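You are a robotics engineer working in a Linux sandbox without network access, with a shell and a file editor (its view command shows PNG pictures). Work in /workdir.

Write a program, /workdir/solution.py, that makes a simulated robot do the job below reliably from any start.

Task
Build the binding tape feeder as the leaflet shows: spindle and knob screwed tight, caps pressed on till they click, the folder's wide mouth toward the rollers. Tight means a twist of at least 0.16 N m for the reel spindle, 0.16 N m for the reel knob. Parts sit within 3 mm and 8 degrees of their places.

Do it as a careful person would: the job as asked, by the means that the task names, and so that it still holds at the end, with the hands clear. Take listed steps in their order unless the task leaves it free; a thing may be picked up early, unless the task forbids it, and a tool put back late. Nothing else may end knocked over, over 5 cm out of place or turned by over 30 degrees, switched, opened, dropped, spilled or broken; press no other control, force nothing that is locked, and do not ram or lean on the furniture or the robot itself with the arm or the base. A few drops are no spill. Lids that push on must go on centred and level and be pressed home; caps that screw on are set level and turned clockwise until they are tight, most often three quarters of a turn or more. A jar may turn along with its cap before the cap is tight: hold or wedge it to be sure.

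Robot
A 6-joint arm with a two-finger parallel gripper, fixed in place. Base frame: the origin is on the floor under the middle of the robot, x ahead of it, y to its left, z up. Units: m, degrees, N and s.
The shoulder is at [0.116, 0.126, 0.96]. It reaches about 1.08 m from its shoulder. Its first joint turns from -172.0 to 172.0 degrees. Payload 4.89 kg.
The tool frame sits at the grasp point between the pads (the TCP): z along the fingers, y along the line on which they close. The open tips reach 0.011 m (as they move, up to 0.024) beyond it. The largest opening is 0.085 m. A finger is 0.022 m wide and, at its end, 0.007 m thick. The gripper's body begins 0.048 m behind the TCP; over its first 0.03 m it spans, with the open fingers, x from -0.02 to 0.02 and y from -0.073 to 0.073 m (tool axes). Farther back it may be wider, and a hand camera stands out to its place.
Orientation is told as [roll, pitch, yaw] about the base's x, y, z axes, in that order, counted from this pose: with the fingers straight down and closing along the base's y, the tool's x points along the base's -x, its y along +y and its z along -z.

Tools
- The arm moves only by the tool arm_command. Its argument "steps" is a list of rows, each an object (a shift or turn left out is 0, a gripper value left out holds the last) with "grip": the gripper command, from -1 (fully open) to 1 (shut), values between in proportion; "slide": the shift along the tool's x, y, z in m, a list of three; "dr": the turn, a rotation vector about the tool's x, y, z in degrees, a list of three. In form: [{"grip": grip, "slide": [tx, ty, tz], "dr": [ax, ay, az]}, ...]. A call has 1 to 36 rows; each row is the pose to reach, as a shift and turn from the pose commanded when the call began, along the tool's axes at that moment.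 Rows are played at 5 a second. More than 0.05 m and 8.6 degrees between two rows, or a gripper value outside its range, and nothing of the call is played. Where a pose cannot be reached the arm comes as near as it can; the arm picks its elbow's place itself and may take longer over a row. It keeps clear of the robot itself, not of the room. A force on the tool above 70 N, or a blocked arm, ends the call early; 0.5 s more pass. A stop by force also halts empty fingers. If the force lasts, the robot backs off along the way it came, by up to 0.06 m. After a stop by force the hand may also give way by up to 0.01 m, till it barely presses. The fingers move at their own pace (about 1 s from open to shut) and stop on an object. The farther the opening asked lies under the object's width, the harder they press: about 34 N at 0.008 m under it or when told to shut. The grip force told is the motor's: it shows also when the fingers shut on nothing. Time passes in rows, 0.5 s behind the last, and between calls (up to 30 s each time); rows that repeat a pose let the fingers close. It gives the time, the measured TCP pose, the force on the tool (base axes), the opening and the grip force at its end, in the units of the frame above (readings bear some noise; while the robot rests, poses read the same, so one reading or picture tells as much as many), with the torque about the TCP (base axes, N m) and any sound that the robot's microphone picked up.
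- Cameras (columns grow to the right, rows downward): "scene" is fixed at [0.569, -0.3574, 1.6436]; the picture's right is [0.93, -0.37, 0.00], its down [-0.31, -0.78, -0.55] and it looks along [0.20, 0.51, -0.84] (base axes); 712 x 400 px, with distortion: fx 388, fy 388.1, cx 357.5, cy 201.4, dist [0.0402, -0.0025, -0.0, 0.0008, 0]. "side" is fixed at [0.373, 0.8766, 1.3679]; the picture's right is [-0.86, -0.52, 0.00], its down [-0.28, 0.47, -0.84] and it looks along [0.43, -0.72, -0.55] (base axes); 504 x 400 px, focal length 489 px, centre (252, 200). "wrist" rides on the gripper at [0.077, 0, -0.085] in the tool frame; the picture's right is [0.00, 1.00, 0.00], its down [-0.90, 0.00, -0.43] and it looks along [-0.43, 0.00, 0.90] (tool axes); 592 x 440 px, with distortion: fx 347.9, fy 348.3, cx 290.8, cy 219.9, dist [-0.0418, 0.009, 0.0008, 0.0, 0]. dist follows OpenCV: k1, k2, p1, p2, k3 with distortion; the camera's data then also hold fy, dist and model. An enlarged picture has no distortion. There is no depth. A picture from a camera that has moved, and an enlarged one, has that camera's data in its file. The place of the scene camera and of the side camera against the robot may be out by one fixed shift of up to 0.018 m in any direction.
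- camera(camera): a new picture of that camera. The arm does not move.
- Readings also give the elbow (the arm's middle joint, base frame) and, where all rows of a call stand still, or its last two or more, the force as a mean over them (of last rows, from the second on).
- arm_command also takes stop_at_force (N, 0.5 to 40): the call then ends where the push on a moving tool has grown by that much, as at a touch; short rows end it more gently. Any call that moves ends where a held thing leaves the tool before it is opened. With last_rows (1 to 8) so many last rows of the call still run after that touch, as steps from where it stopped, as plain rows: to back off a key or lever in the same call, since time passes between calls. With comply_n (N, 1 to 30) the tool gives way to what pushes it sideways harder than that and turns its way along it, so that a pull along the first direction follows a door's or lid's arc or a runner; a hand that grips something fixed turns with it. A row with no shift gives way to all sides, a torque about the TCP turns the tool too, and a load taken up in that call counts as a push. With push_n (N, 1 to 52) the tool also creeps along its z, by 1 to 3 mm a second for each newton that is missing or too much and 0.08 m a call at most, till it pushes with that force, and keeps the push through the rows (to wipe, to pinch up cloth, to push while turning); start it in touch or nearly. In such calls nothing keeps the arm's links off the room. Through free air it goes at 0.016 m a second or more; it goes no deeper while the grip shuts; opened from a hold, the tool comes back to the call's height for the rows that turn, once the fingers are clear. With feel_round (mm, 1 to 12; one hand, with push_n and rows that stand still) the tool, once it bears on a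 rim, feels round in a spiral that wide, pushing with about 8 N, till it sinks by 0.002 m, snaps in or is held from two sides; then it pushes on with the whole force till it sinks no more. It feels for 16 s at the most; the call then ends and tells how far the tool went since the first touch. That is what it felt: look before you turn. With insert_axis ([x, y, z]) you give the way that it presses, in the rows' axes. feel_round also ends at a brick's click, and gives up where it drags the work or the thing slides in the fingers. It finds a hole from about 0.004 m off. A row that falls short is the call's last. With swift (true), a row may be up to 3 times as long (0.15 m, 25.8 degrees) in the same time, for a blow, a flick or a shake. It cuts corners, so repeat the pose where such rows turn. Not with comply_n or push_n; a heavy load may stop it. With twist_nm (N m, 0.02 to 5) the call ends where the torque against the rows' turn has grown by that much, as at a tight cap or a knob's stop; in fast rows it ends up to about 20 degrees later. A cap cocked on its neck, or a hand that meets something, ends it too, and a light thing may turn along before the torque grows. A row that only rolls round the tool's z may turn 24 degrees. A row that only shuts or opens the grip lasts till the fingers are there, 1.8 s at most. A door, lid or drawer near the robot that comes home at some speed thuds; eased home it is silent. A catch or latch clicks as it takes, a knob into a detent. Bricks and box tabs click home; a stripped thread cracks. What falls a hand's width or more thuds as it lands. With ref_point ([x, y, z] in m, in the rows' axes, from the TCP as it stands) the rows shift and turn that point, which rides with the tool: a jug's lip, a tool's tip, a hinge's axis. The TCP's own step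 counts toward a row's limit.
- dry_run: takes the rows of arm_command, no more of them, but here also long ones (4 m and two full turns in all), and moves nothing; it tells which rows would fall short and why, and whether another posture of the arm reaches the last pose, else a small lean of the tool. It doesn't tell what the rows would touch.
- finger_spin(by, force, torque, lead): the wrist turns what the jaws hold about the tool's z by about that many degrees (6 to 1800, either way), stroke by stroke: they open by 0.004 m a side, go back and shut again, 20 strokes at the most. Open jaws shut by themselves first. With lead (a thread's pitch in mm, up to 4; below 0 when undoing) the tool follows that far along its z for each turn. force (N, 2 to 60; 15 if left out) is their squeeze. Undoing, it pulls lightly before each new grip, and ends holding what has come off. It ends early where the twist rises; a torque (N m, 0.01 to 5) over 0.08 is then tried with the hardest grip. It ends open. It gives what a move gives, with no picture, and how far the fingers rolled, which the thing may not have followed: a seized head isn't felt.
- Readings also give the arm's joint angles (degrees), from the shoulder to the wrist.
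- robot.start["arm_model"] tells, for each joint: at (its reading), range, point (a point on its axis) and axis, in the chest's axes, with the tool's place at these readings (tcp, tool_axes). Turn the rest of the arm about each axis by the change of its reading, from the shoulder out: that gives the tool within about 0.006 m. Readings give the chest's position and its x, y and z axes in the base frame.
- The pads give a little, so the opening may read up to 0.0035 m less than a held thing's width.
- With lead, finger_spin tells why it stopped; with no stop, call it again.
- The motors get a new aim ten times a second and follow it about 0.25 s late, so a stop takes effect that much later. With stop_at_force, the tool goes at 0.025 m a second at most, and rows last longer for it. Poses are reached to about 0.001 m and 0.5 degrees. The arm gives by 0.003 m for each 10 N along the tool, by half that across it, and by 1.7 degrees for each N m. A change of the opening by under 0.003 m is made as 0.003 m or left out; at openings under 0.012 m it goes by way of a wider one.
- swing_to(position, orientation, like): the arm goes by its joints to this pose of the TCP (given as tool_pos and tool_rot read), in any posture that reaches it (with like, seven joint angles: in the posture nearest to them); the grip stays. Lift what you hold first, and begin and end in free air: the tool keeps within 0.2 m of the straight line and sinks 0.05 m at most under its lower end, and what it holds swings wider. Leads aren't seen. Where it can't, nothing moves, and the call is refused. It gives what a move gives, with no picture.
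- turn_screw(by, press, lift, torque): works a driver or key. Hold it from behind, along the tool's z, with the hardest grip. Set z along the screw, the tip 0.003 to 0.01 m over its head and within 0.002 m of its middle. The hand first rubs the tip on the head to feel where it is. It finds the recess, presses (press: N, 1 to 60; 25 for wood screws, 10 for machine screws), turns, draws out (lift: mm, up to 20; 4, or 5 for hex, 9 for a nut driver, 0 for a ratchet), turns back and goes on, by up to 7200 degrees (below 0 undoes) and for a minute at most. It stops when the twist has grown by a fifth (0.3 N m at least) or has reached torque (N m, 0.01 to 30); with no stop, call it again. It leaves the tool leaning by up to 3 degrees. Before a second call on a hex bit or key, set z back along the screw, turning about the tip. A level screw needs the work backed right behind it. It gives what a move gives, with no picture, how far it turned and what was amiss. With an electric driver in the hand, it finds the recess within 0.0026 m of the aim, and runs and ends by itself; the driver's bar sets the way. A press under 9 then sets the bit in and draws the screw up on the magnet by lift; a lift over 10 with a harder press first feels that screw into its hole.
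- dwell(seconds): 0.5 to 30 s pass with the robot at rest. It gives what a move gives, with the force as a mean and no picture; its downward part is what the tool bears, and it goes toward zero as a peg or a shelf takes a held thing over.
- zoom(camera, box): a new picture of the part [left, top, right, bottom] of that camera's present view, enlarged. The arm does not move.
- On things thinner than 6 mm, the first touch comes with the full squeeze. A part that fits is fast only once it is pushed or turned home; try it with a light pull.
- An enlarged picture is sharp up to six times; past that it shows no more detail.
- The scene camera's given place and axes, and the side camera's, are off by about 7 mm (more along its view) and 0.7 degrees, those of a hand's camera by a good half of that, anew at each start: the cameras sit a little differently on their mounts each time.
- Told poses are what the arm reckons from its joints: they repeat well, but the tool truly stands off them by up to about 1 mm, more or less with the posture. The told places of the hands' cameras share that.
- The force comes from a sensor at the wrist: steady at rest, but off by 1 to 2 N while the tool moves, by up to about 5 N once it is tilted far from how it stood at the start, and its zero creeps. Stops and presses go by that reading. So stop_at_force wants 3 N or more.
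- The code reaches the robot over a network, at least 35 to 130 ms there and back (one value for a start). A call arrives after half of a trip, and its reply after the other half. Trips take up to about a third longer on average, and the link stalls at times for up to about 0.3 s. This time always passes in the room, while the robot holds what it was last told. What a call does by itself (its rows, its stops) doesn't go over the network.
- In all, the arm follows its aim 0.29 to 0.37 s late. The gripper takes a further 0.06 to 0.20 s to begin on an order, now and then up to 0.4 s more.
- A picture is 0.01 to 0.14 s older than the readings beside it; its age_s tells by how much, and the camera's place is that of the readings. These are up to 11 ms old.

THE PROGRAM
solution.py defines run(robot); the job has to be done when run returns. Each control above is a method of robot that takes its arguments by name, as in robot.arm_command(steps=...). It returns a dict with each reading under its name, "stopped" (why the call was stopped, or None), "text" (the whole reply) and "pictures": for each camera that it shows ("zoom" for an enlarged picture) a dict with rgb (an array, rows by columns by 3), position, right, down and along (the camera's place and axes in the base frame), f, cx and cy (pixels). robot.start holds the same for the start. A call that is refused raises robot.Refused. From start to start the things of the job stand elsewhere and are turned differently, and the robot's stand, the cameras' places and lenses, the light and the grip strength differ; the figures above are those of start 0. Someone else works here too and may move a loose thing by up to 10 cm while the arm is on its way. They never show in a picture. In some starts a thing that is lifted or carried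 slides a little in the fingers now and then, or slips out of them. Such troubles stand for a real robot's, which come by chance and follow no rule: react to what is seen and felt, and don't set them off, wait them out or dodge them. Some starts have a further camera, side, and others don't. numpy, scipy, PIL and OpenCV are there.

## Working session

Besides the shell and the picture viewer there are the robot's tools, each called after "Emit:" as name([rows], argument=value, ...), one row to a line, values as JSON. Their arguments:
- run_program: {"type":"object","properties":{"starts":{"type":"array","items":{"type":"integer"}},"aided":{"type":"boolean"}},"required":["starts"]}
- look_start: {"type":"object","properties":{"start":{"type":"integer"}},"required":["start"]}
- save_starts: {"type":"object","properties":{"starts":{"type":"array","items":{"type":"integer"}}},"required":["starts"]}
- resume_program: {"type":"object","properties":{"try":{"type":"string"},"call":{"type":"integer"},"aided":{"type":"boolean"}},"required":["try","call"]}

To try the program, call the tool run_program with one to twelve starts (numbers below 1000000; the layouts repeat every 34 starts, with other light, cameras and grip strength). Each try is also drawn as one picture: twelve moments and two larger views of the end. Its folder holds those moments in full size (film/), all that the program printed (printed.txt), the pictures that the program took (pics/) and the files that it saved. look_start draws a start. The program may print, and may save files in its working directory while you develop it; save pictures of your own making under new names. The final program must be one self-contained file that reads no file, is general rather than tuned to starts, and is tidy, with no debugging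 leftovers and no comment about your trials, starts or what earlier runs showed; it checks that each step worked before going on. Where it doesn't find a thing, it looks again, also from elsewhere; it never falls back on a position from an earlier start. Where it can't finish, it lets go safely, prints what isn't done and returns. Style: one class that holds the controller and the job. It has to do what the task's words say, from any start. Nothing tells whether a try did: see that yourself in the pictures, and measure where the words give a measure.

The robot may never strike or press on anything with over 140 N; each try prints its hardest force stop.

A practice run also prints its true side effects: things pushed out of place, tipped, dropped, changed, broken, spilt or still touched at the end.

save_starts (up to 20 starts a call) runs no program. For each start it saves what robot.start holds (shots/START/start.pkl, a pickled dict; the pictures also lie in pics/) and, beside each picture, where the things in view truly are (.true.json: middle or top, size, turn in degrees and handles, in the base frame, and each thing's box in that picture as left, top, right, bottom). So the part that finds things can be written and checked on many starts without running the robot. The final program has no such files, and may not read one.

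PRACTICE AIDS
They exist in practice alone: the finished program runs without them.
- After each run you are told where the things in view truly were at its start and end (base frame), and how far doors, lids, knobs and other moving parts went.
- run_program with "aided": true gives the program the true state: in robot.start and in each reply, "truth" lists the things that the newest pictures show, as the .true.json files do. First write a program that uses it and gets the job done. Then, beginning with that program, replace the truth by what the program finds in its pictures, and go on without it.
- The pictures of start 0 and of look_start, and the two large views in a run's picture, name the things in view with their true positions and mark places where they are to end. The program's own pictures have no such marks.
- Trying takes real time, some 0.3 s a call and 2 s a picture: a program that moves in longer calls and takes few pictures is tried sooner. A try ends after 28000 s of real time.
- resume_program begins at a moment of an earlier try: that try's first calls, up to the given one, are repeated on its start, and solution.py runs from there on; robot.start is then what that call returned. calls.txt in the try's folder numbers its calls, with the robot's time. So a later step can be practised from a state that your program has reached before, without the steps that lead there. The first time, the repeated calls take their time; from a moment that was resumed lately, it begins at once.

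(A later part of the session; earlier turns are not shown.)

```bash
cd /workdir; ls; ls dev runs; cat dev/rb.py; cat dev/ba.py | head -150
```

```text
dev
pics
runs
shots
solution.py
start0
dev:
__pycache__
ba.py
geo.py
geo2.py
m.png
m2.png
m3.png
mont.py
rb.py
reach.py
sheet.py
sheet0.png
sheet12.png
sheet18.png
sheet6.png
t.py

runs:
002_start0
004_start0
005_start0
006_start15
007_start15
008_start15
009_start15
010_start15
011_start0
011_start11
011_start13
011_start16
011_start3
011_start4
011_start5
011_start9
import numpy as np, pickle, time
from scipy.spatial.transform import Rotation as Rot
R0=np.diag([-1.,1,-1])
def rot(roll=0,pitch=0,yaw=0): return Rot.from_euler('xyz',[roll,pitch,yaw],degrees=True).as_matrix()@R0
def rpy(R): return Rot.from_matrix(R@R0).as_euler('xyz',degrees=True)
CAM=np.array([0.077,0,-0.085])
def proj(pic,P):
    P=np.asarray(P,float)-pic['position']
    z=P@pic['along']; x=P@pic['right']/z; y=P@pic['down']/z
    if 'dist' in pic:
        k1,k2,p1,p2,k3=pic['dist']; r2=x*x+y*y; g=1+r2*(k1+r2*(k2+r2*k3))
        x,y=x*g+2*p1*x*y+p2*(r2+2*x*x),y*g+p1*(r2+2*y*y)+2*p2*x*y
    return np.stack([pic['f']*x+pic['cx'],pic.get('fy',pic['f'])*y+pic['cy']],-1)
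class Arm:
    def __init__(s,robot):
        s.r=robot; s.last=robot.start; s.take(robot.start); s.p=s.pos.copy(); s.R=s.Rm.copy(); s.log=[]
        s.w=None
    def take(s,r):
        s.last=r
        if 'tool_pos' in r:
            s.pos=np.array(r['tool_pos']); s.Rm=rot(*r['tool_rot']); s.gap=r['finger_gap']; s.F=np.array(r['wrist_force']); s.T=np.array(r['wrist_torque'])
        return r
    def show(s,tag=''):
        r=s.last
        std=('stopped','text','time_s','tool_pos','tool_rot','wrist_force','wrist_torque','finger_gap','grip_force','joint angles','elbow',"joints allow a turn about the tool's z of",'chest position','chest axes','truth','pictures')
        print(tag,r.get('time_s'),'pos',r.get('tool_pos'),r.get('tool_rot'),'F',r.get('wrist_force'),'T',r.get('wrist_torque'),'gap',r.get('finger_gap'),r.get('grip_force'),(r['stopped'] or '')[:70],{k:v for k,v in r.items() if k not in std and not k.startswith('stopped')} or '')
    def sync(s): s.p=s.pos.copy(); s.R=s.Rm.copy()
    def go(s,p=None,R=None,grip=None,step=0.045,astep=8,hold=0,**kw):
        p=s.p if p is None else np.array(p,float); R=s.R if R is None else R
        while True:
            d=s.R.T@(p-s.p); rv=Rot.from_matrix(s.R.T@R).as_rotvec(degrees=True)
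            n=max(1,int(np.ceil(max(np.linalg.norm(d)/step,np.linalg.norm(rv)/astep)-1e-9)))
            m=min(n,36-hold)
            rows=[{'slide':(d*i/n).tolist(),'dr':(rv*i/n).tolist()} for i in range(1,m+1)]
            if m==n: rows+=[dict(rows[-1]) for _ in range(hold)]
            if grip is not None: rows[0]['grip']=grip
            r=s.take(s.r.arm_command(steps=rows,**kw))
            if r['stopped'] or 'push_n' in kw or 'comply_n' in kw: s.sync(); return r
            s.p=s.p+s.R@d*m/n; s.R=s.R@Rot.from_rotvec(rv*m/n,degrees=True).as_matrix()
            if m==n: return r
    def grip(s,w,hold=0): return s.go(grip=float(np.clip(1-2*w/0.085,-1,1)),hold=hold)
    def swing(s,p,R):
        r=s.take(s.r.swing_to(position=list(map(float,p)),orientation=rpy(R).tolist())); s.p=np.array(p,float); s.R=R; return r
    def keep(s,pic,tag):
        q=dict(pic); q.update(tag=tag,tool_pos=s.pos.copy(),tool_R=s.Rm.copy(),gap=s.gap); s.log.append(q); return q
    def cam(s,tag='',name='wrist'):
        r=s.r.camera(camera=name); s.truth=r.get('truth'); s.w=r['pictures'][name]; return s.keep(s.w,tag)
    def wcam(s):
        w=s.r.start['pictures'].get('wrist') or s.w
        a=np.array([-0.4290,0,0.9033]);d=np.array([-0.9033,0,-0.4290])
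        return dict(w,position=s.pos+s.Rm@CAM,right=s.Rm[:,1],down=s.Rm@d,along=s.Rm@a)
    def zoom(s,P,z=6,tag='',name='wrist'):
        w=s.wcam() if name=='wrist' else s.r.start['pictures'][name]
        H,W=w['rgb'].shape[:2]; u,v=proj(w,P); a,b=W/z/2,H/z/2
        u=np.clip(u,a,W-a); v=np.clip(v,b,H-b)
        r=s.r.zoom(camera=name,box=[float(u-a),float(v-b),float(u+a),float(v+b)])
        return s.keep(r['pictures']['zoom'],tag)
    def save(s,f='log.pkl'): pickle.dump(s.log,open(f,'wb'))
def truth(robot,name): return [t for t in robot.start['truth'] if t['name']==name]
def tip(g): return 0.011+0.94*(np.sqrt(0.05715**2-(g/2-0.0049)**2)-0.04304)
def B15(x,y):
    a=np.radians(-85.01); return np.array([0.79992+x*np.cos(a)-y*np.sin(a),0.11503+x*np.sin(a)+y*np.cos(a)])
P15=dict(spindle=(.7831,-.0778),knob=(.7824,-.1477),roller1=(.7806,-.2177),roller2=(.7796,-.2777),cap1=(.6803,-.2259),cap2=(.6794,-.2809),bush=(.6831,-.0758),upper=(.7698,.3298),lower=(.7698,.4799),roll=(.6698,.4049),folder=(.6819,-.1478))
def fine(a,p,R=None,tol=0.00025,n=4):
    p=np.array(p,float); a.go(p,R,hold=1)
    for i in range(n):
        e=p-a.pos
        if np.linalg.norm(e[:2])<tol: break
        a.go(a.p+0.7*e*[1,1,0],hold=1)
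    a.show('fine%d'%i)
import sys; sys.path.insert(0,'/workdir/dev')
from rb import *
import cv2
from scipy.optimize import least_squares
from scipy.ndimage import map_coordinates
L=pickle.load(open('runs/006_start15/log.pkl','rb'))
B=[p for p in L if p['tag']=='base'][1:]
def corr(p,h):
    A=np.stack([p['right'],p['down'],p['along']],1); u,_,v=np.linalg.svd(A); A=u@v
    A2=A@Rot.from_rotvec(h[3:]).as_matrix()
    return dict(p,position=p['position']+A@h[:3],right=A2[:,0],down=A2[:,1],along=A2[:,2])
obs={4:dict(a=(205,181),sa=(222,126),b=(287,368),sb=(290,290),g=(80,243)),
0:dict(b=(397,255),sb=(375,184),a=(182,312),sa=(196,234),g=(317,346)),
8:dict(b=(138,281),sb=(160,215),a=(370,211),sa=(351,156)),
11:dict(a=(283,180),sa=(233,139),b=(338,338),sb=(288,282),g=(89,279)),
13:dict(a=(215,121),sa=(229,128),b=(283,316),sb=(286,291),g=(94,248))}
names=['a','sa','b','sb','g']
def res(x):
    return np.concatenate([proj(corr(B[i],x[:6]),x[6+3*names.index(n):][:3])-np.array(uv)/0.9 for i,o in obs.items() for n,uv in o.items()])
s=least_squares(res,np.r_[np.zeros(6),np.tile([.8,.08,.8],5)],x_scale=1e-3)
if __name__=='__main__':
    print(np.round(s.x[:3]*1e3,2),np.degrees(s.x[3:6]),np.round(s.x[6:].reshape(-1,3),4),s.fun.std())
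h0=s.x[:6]; P0=s.x[6:].reshape(-1,3)
def prof(pic,uv,n,rng):
    im=cv2.GaussianBlur(np.sqrt(pic['rgb'].astype(np.float32)),(0,0),1.0)
    t=np.arange(-rng-1,rng+1.01,0.5); X=uv[:,None]+t[None,:,None]*n[:,None]
    S=cv2.remap(im,X[...,0].astype(np.float32),X[...,1].astype(np.float32),cv2.INTER_CUBIC,borderMode=cv2.BORDER_REPLICATE)
    G=np.linalg.norm(S[:,2:]-S[:,:-2],axis=2); t=t[1:-1]
    k=np.clip(G.argmax(1),1,len(t)-2); i=np.arange(len(k)); a,b,c=G[i,k-1],G[i,k],G[i,k+1]
    d=t[k]+0.5*np.clip(0.5*(a-c)/(a-2*b+c-1e-9),-1,1)
    return d,b
def circ(c,r,n=48):
    a=np.arange(n)*2*np.pi/n
    return c+r*np.stack([np.cos(a),np.sin(a),0*a],1)
def normals(uv):
    t=np.roll(uv,-1,0)-np.roll(uv,1,0); t/=np.linalg.norm(t,axis=1)[:,None]; return t[:,::-1]*[1,-1]
if __name__=='__main__':
  x=np.r_[h0,P0[:4].ravel(),0.002,0.005]
  for rng in (4,3,2,2):
    O=[]
    for i,p in enumerate(B):
        for j in range(4):
            uv=proj(corr(p,x[:6]),circ(x[6+3*j:9+3*j],x[18+j%2])); n=normals(uv); d,g=prof(p,uv,n,rng)
            ok=(g>0.15)&(uv>5).all(1)&(uv<[587,435]).all(1)
            O.append((i,j,uv+d[:,None]*n,n,ok))
    def res(x,split=False):
        C=[corr(p,x[:6]) for p in B]
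        r=[(((proj(C[i],circ(x[6+3*j:9+3*j],x[18+j%2]))-q)*n).sum(1))[ok] for i,j,q,n,ok in O]
        return r if split else np.concatenate(r)
    s=least_squares(res,x,x_scale=1e-3,loss='cauchy',f_scale=0.7); x=s.x
    print(np.round(x[:3]*1e3,2),np.degrees(x[3:6]).round(3),np.round(x[6:18].reshape(-1,3),4).tolist(),x[18:],np.median(abs(s.fun)))
  R=res(x,True)
  for i in range(len(B)):
    o=[]
    for k,(ii,j,q,n,ok) in enumerate(O):
        if ii==i and ok.sum()>20:
            A=np.c_[n[ok],np.ones(ok.sum())]
            o.append(least_squares(lambda y:A@y-R[k],np.zeros(3),loss='cauchy',f_scale=.5).x[:2].round(1).tolist())
    print(i,o, round(np.linalg.norm(B[i]['position']-x[6:9])/B[i]['f']*1e3,3))
```

```bash
cd /workdir; cat solution.py; cat dev/mont.py; nproc; free -g
```

```text
import sys; sys.path.insert(0,'/workdir/dev')
from rb import *
def run(robot):
    a=Arm(robot)
    b=truth(robot,'feeder base')[0]; c=np.array(b['centre'])
    a.swing([.62,.13,1.2],rot(0,-8,0)); a.go(hold=1); a.cam('high')['truth']=robot.start['truth']
    for dy in (.31,-.31):
        a.go([c[0]-.11,c[1]+dy,1.02],rot(),hold=1); a.cam('tray')
    for yaw,pitch,d in ((0,0,.16),(-70,0,.13),(70,0,.13),(0,-30,.12),(0,0,.09)):
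        R=rot(0,pitch,yaw)
        a.go([c[0]-.02,c[1],.775]-R[:,2]*d,R,hold=2); a.cam('cal'); a.zoom([c[0],c[1],.775],1.5,'calz')
    a.save()
import sys, glob
from PIL import Image, ImageDraw
out=sys.argv[1]; cols=int(sys.argv[2]); sc=float(sys.argv[3]); fs=sys.argv[4:]
ims=[Image.open(f).convert('RGB') for f in fs]
w=int(max(i.width for i in ims)*sc); h=int(max(i.height for i in ims)*sc)
W=Image.new('RGB',(w*cols,h*((len(ims)+cols-1)//cols)))
for k,(i,f) in enumerate(zip(ims,fs)):
    i=i.resize((int(i.width*sc),int(i.height*sc)),Image.LANCZOS)
    ImageDraw.Draw(i).text((3,3),f.split('/')[-1],fill=(255,255,0))
    W.paste(i,(w*(k%cols),h*(k//cols)))
W.save(out)
2
               total        used        free      shared  buff/cache   available
Mem:               3           0           3           0           0           3
Swap:              0           0           0
```

```bash
cd /workdir; cat dev/geo.py dev/geo2.py | head -150; ls runs/011_start3 runs/011_start3/pics runs/006_start15/pics | head -120; cat shots/3/pics/000_scene.true.json 2>/dev/null | head -c 2500
```

```text
from ba import *
import json
h=np.r_[np.array([-0.74,0.42,-5.35])*1e-3,np.radians([-0.189,-0.075,-0.216])]
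T=json.load(open('shots/15/pics/000_scene.true.json'))['things']
def tr(n): return np.array([t for t in T if t['name']==n][0]['centre'])
G={'reel spindle':[(13,14),(5,64),(2,74)],'reel knob':[(15,1)],'guide roller':[(9,25.5),(3.3,26),(9,1)],'roller cap':[(7,9.5)],'nylon bush':[(12,7.5),(5.4,8)],
'upper disc':[(52,2),(11,15),(5.4,15)],'binding tape roll':[(29,20),(14,20),(12,20)],'lower disc':[(52,2),(11,20),(9,23),(5.4,23)]}
out=[]
for nme,cs in G.items():
    V=[corr(p,h) for p in L if p['tag']==nme]; c=tr(nme)
    for r,z in cs:
        x=np.r_[c[:2],0.7558+z*1e-3,r*1e-3]
        for rng in (8,6,4,3,2):
            O=[]
            for p in V:
                uv=proj(p,circ(x[:3],x[3])); n=normals(uv); d,g=prof(p,uv,n,rng); O.append((p,uv+d[:,None]*n,n,g>0.15))
            x=least_squares(lambda x:np.concatenate([((proj(p,circ(x[:3],x[3]))-q)*n).sum(1)[ok] for p,q,n,ok in O]),x,x_scale=1e-3,loss='cauchy',f_scale=rng/3).x
        print(nme,(r,z),'->',np.round((x-[c[0],c[1],0.7558,0])*1e3,2))
        for p in V:
            p.setdefault('im',p['rgb'].copy())
            for u,v in proj(p,circ(x[:3],x[3])): cv2.circle(p['im'],(int(round(u)),int(round(v))),1,(0,255,255),-1)
    if 'disc' in nme or 'tape' in nme: out.append(np.hstack([p['im'] for p in V]))
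cv2.imwrite('dev/m.png',cv2.resize(np.vstack(out),None,fx=.85,fy=.85)[...,::-1])
from ba import *
h=np.r_[np.array([-0.74,0.42,-5.35])*1e-3,np.radians([-0.189,-0.075,-0.216])]
V=[corr(p,h) for p in L if p['tag']=='base']
def rrect(c,yaw,a,b,r,n=12):
    P=[]
    for k,(sx,sy) in enumerate(((1,1),(-1,1),(-1,-1),(1,-1))):
        t=(k+np.linspace(0,1,n//2))*np.pi/2
        arc=np.c_[sx*(a-r)+r*np.cos(t),sy*(b-r)+r*np.sin(t)]
        nx,ny=((-1,1),(-1,-1),(1,-1),(1,1))[k]; e=np.array([nx*(a-r)+r*np.cos(t[-1]),ny*(b-r)+r*np.sin(t[-1])])
        P+=[arc,np.linspace(arc[-1],e,n+2)[1:-1]]
    P=np.vstack(P); cs,sn=np.cos(yaw),np.sin(yaw)
    return np.c_[P@np.array([[cs,sn],[-sn,cs]]),0*P[:,0]]+c
def fit(f,x,V,rngs=(8,6,4,3,2),far=False):
    for rng in rngs:
        O=[]
        for p in V:
            P=f(x); uv=proj(p,P); n=normals(uv); d,g=prof(p,uv,n,rng); ok=(g>0.15)&(uv>9).all(1)&(uv<[583,431]).all(1)
            if far:
                t=np.roll(P,-1,0)-np.roll(P,1,0); o=np.c_[t[:,1],-t[:,0]]; ok&=((p['position']-P)[:,:2]*o).sum(1)<0
            O.append((p,uv+d[:,None]*n,n,ok))
        s=least_squares(lambda x:np.concatenate([((proj(p,f(x))-q)*n).sum(1)[ok] for p,q,n,ok in O]),x,x_scale=1e-3,loss='cauchy',f_scale=rng/3); x=s.x
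    print(np.round(x,5).tolist(),np.median(abs(s.fun)),len(s.fun)); return x
fo=lambda x:rrect(x[:3],x[3],*x[4:7])
xo=fit(fo,np.array([.8,.115,.765,np.radians(-85),.11,.0575,.02]),V,(14,10,8,6,4,3,2),True)
fg=lambda x:rrect(x[:3],xo[3],x[3],x[4],0.0007,6)
xg=fit(fg,np.array([.8153,.0295,.785,.0035,.0035]),V[1:])
def loc(P): 
    cs,sn=np.cos(xo[3]),np.sin(xo[3]); d=np.array(P[:2])-xo[:2]; return np.round(np.array([d@[cs,sn],d@[-sn,cs]])*1e3,2)
print(np.degrees(xo[3]),loc([0.7794,0.07305]),loc([0.82825,0.08945]),loc(xg))
def ray(p,uv):
    d=p['along']+p['right']*(uv[0]-p['cx'])/p['f']+p['down']*(uv[1]-p['cy'])/p['f']; return d
st=least_squares(lambda x:np.r_[proj(V[12],x)-np.array([473,137])/.9,proj(V[14],x)-np.array([530,182])/.9],[.8,.17,.775],x_scale=1e-3); print(st.x,st.fun,loc(st.x))
xs=fit(lambda x:circ(x[:3],x[3]),np.r_[st.x,0.002],V[1:],(3,2,2)); print(loc(xs))
out=[]
for p in (V[0],V[2],V[10],V[12]):
    im=p['rgb'].copy()
    for u,v in proj(p,np.vstack([fo(xo),fg(xg),circ(xs[:3],xs[3],8)])): cv2.circle(im,(int(round(u)),int(round(v))),1,(0,255,255),-1)
    out.append(im)
cv2.imwrite('dev/m.png',np.vstack([np.hstack(out[:2]),np.hstack(out[2:])])[...,::-1])
runs/006_start15/pics:
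000_scene.json
000_scene.png
000_side.json
000_side.png
000_wrist.json
000_wrist.png
002_wrist.json
002_wrist.png
005_zoom.json
005_zoom.png
007_zoom.json
007_zoom.png
009_zoom.json
009_zoom.png
012_zoom.json
012_zoom.png
014_zoom.json
014_zoom.png
016_zoom.json
016_zoom.png
019_zoom.json
019_zoom.png
021_zoom.json
021_zoom.png
023_zoom.json
023_zoom.png
026_zoom.json
026_zoom.png
028_zoom.json
028_zoom.png
031_zoom.json
031_zoom.png
033_zoom.json
033_zoom.png
035_zoom.json
035_zoom.png
039_zoom.json
039_zoom.png
042_zoom.json
042_zoom.png
044_zoom.json
044_zoom.png
048_zoom.json
048_zoom.png
050_zoom.json
050_zoom.png
053_zoom.json
053_zoom.png
056_zoom.json
056_zoom.png
059_zoom.json
059_zoom.png
061_zoom.json
061_zoom.png
065_zoom.json
065_zoom.png
067_zoom.json
067_zoom.png
070_zoom.json
070_zoom.png
073_zoom.json
073_zoom.png
076_zoom.json
076_zoom.png
078_zoom.json
078_zoom.png
082_zoom.json
082_zoom.png
084_zoom.json
084_zoom.png
087_zoom.json
087_zoom.png
091_zoom.json
091_zoom.png
093_zoom.json
093_zoom.png
096_zoom.json
096_zoom.png
099_zoom.json
099_zoom.png
102_zoom.json
102_zoom.png
104_zoom.json
104_zoom.png
108_zoom.json
108_zoom.png
110_zoom.json
110_zoom.png
113_zoom.json
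113_zoom.png

runs/011_start3:
calls.txt
film
film.png
log.pkl
pics
printed.txt
solution.py

runs/011_start3/pics:
000_scene.json
000_scene.png
000_side.json
000_side.png
000_wrist.json
000_wrist.png
003_wrist.json
003_wrist.png
006_wrist.json
006_wrist.png
008_wrist.json
008_wrist.png
011_wrist.json
011_wrist.png
012_zoom.json
012_zoom.png
014_wrist.json
014_wrist.png
{"time_s": 0.0, "things": [{"name": "feeder base", "centre": [0.955, 0.067, 0.786], "size": [0.22, 0.115, 0.072], "yaw": -84.0, "tilt": 0, "foot_top_z": [0.75, 0.821], "box": [262, 182, 344, 249]}, {"name": "nylon bush", "centre": [0.818, -0.131, 0.759], "size": [0.024, 0.023, 0.008], "yaw": -90.0, "tilt": 0, "foot_top_z": [0.755, 0.763], "box": [389, 184, 398, 192]}, {"name": "lower disc", "centre": [0.901, 0.461, 0.767], "size": [0.104, 0.101, 0.023], "yaw": -89.0, "tilt": 0, "foot_top_z": [0.755, 0.778], "box": [171, 319, 231, 369]}, {"name": "binding tape roll", "centre": [0.803, 0.383, 0.765], "size": [0.058, 0.058, 0.02], "yaw": -89.0, "tilt": 0, "foot_top_z": [0.755, 0.775], "box": [254, 316, 287, 350]}, {"name": "upper disc", "centre": [0.905, 0.311, 0.762], "size": [0.104, 0.101, 0.015], "yaw": -89.0, "tilt": 0, "foot_top_z": [0.755, 0.77], "box": [228, 268, 280, 308]}, {"name": "guide roller", "centre": [0.917, -0.272, 0.768], "size": [0.018, 0.017, 0.026], "yaw": -90.0, "tilt": 0, "foot_top_z": [0.755, 0.781], "box": [383, 142, 390, 154]}, {"name": "guide roller", "centre": [0.917, -0.332, 0.768], "size": [0.018, 0.017, 0.026], "yaw": -90.0, "tilt": 0, "foot_top_z": [0.755, 0.781], "box": [392, 133, 400, 144]}, {"name": "tape folder", "centre": [0.817, -0.203, 0.779], "size": [0.048, 0.017, 0.049], "yaw": -90.0, "tilt": 0, "foot_top_z": [0.755, 0.804], "box": [401, 160, 414, 177]}, {"name": "reel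 spindle", "centre": [0.918, -0.132, 0.792], "size": [0.026, 0.026, 0.074], "yaw": -90.0, "tilt": 0, "foot_top_z": [0.755, 0.829], "box": [356, 153, 366, 179]}, {"name": "reel knob", "centre": [0.917, -0.202, 0.763], "size": [0.03, 0.029, 0.017], "yaw": -90.0, "tilt": 0, "foot_top_z": [0.755, 0.772], "box": [368, 157, 379, 167]}, {"name": "roller cap", "centre": [0.817, -0.281, 0.76], "size": [0.014, 0.014, 0.011], "yaw": -90.0, "tilt": 0, "foot_top_z": [0.755, 0.766], "box": [417, 157, 422, 162]}, {"name": "roller cap", "centre": [0.817, -0.336, 0.76], "size": [0.014, 0.014, 0.011], "yaw": -90.0, "tilt": 0, "foot_top_z": [0.755, 0.766], "box": [425, 147, 431, 153]}]}
```

View /workdir/start0/pics/000_scene.png

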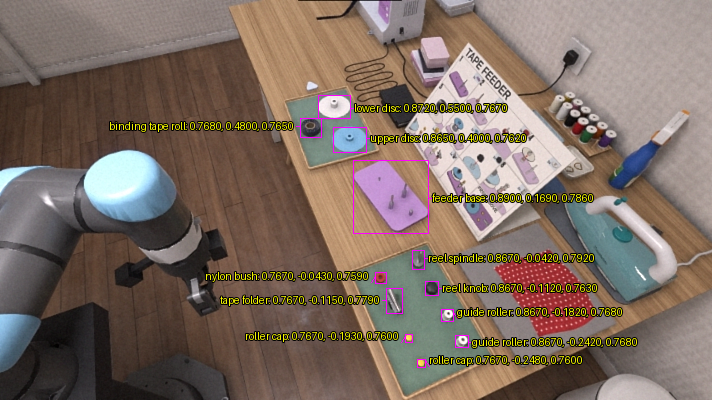

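```bash
cd /workdir; python3 dev/mont.py dev/m.png 3 0.8 runs/011_start3/pics/003_wrist.png runs/011_start3/pics/006_wrist.png runs/011_start3/pics/008_wrist.png runs/011_start3/pics/011_wrist.png runs/011_start3/pics/012_zoom.png runs/011_start3/pics/014_wrist.png runs/011_start9/pics/003_wrist.png runs/011_start9/pics/006_wrist.png runs/011_start9/pics/008_wrist.png
python3 - <<'E'
import pickle,numpy as np,cv2
L=pickle.load(open('runs/006_start15/log.pkl','rb'))
print([(i,p['tag'],round(p['f'])) for i,p in enumerate(L)])
sel=[p for p in L if p['tag'] in('tape folder','reel knob','reel spindle','guide roller')]
ims=[cv2.resize(p['rgb'][:440],None,fx=.8,fy=.8) for p in sel]
cv2.imwrite('dev/m2.png',np.vstack([np.hstack(ims[i:i+3]) for i in range(0,12,3)])[...,::-1])
E
```

```text
[(0, 'base', 348), (1, 'base', 758), (2, 'base', 756), (3, 'base', 758), (4, 'base', 756), (5, 'base', 758), (6, 'base', 756), (7, 'base', 757), (8, 'base', 755), (9, 'base', 757), (10, 'base', 755), (11, 'base', 756), (12, 'base', 757), (13, 'base', 756), (14, 'base', 757), (15, 'reel spindle', 885), (16, 'reel spindle', 884), (17, 'reel spindle', 883), (18, 'reel knob', 2084), (19, 'reel knob', 2080), (20, 'reel knob', 2078), (21, 'guide roller', 2082), (22, 'guide roller', 2082), (23, 'guide roller', 2078), (24, 'roller cap', 2082), (25, 'roller cap', 2078), (26, 'roller cap', 2078), (27, 'tape folder', 1342), (28, 'tape folder', 1340), (29, 'tape folder', 1340), (30, 'nylon bush', 2084), (31, 'nylon bush', 2080), (32, 'nylon bush', 2080), (33, 'upper disc', 625), (34, 'upper disc', 624), (35, 'upper disc', 624), (36, 'binding tape roll', 1132), (37, 'binding tape roll', 1131), (38, 'binding tape roll', 1131), (39, 'lower disc', 625), (40, 'lower disc', 624), (41, 'lower disc', 624)]
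```

View /workdir/dev/m.png

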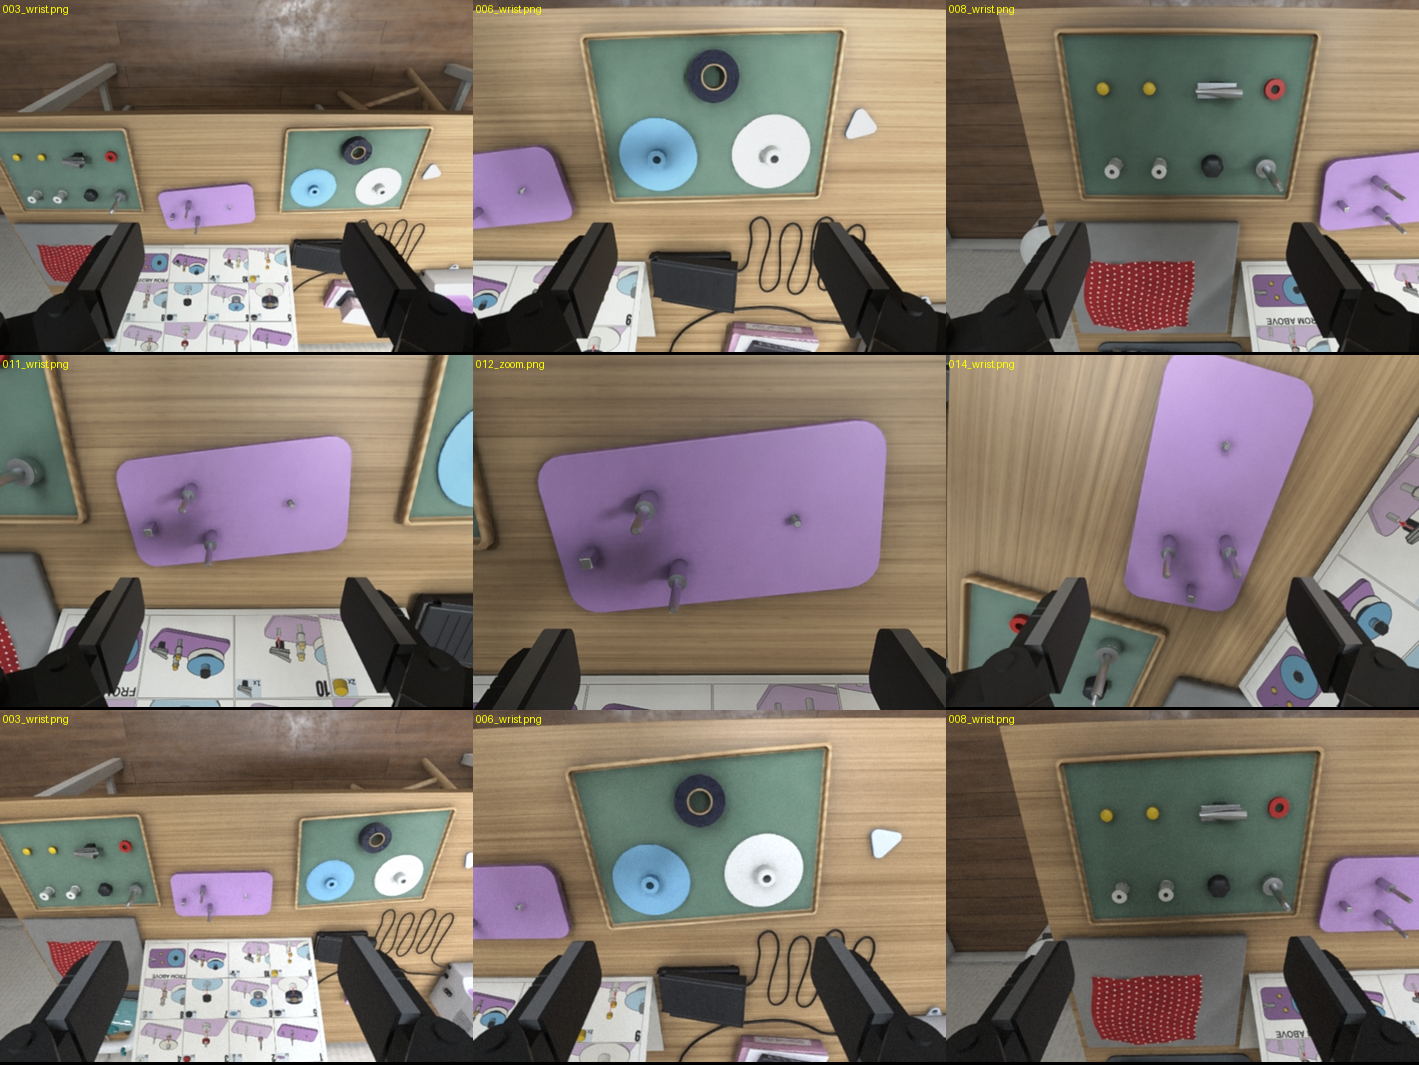

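View /workdir/dev/m2.png

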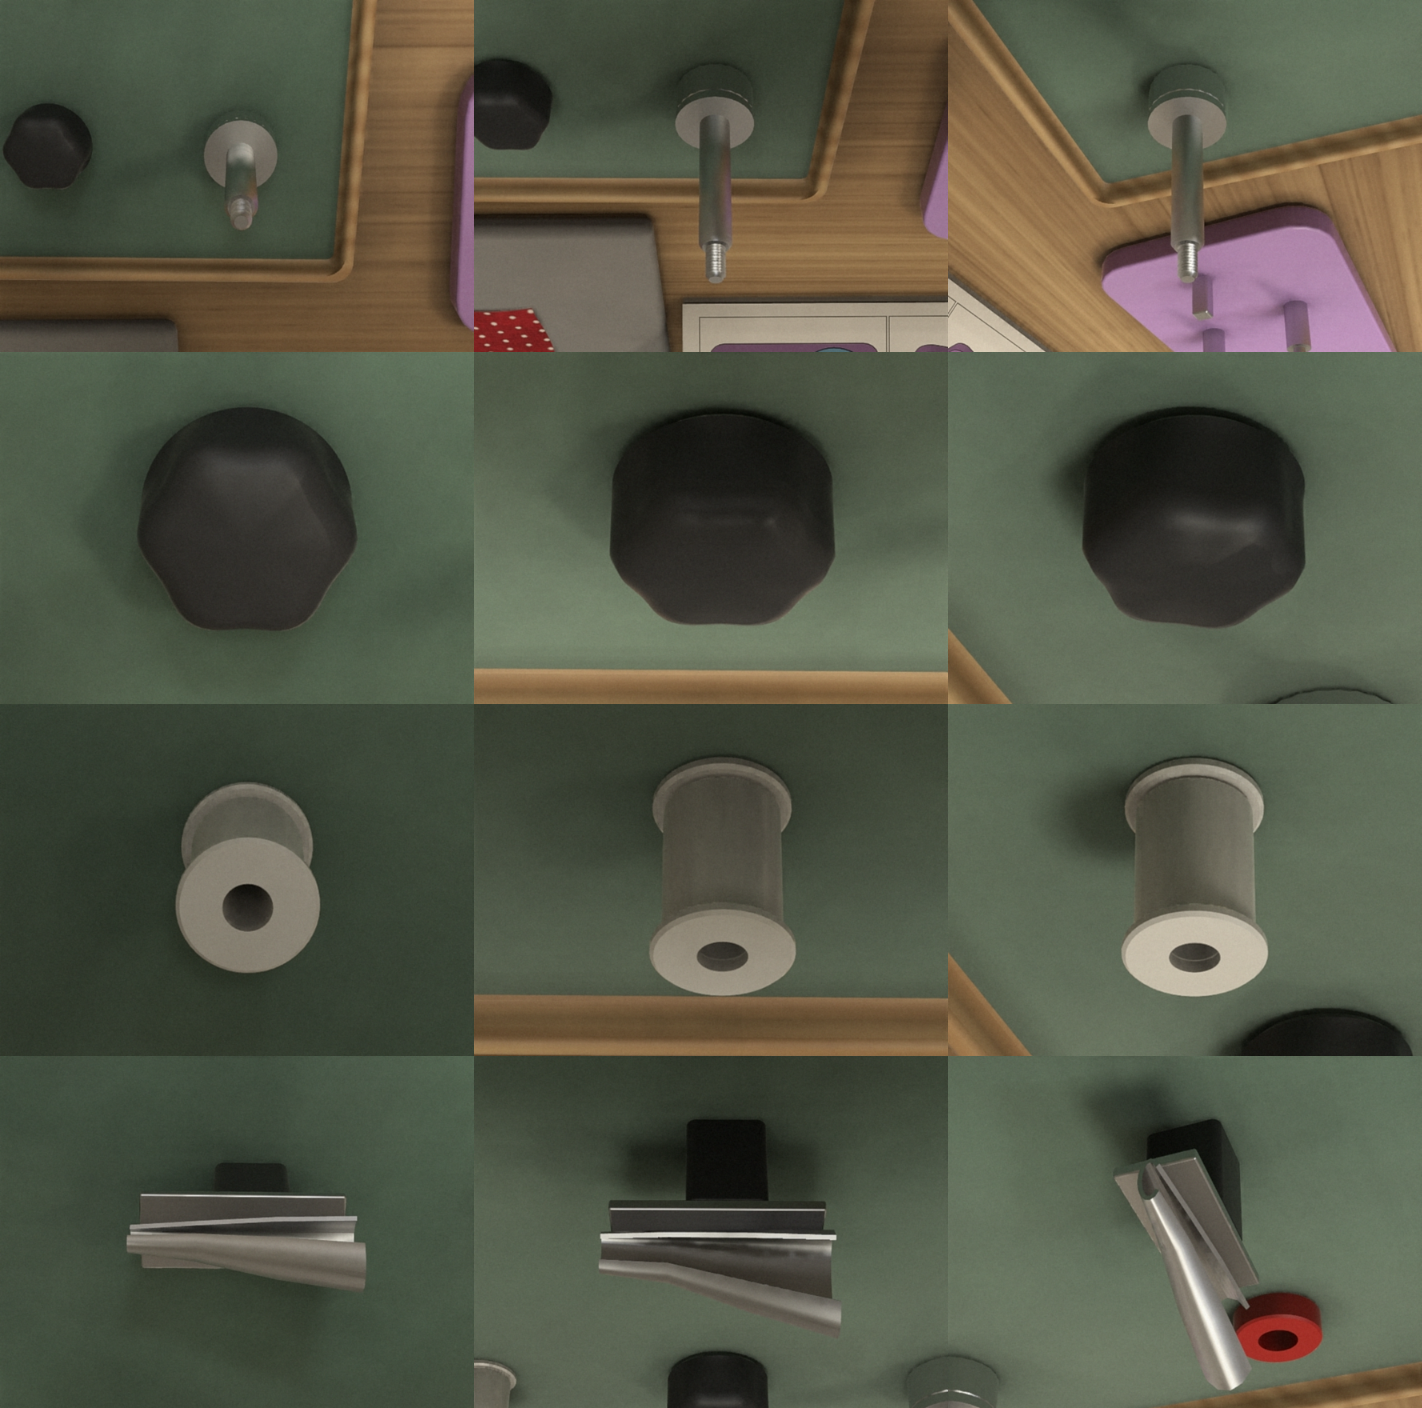

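```bash
cd /workdir; python3 - <<'E'
import pickle,numpy as np,cv2
L=pickle.load(open('runs/006_start15/log.pkl','rb'))
ims=[]
for i in (27,28,29):
    im=L[i]['rgb'][40:440,130:490].astype(np.float32)
    im=(255*(im/255)**0.6).astype(np.uint8)
    ims.append(cv2.resize(im,None,fx=1.5,fy=1.5,interpolation=cv2.INTER_CUBIC))
cv2.imwrite('dev/m.png',np.hstack(ims)[...,::-1])
E
```

```text
(no output)
```

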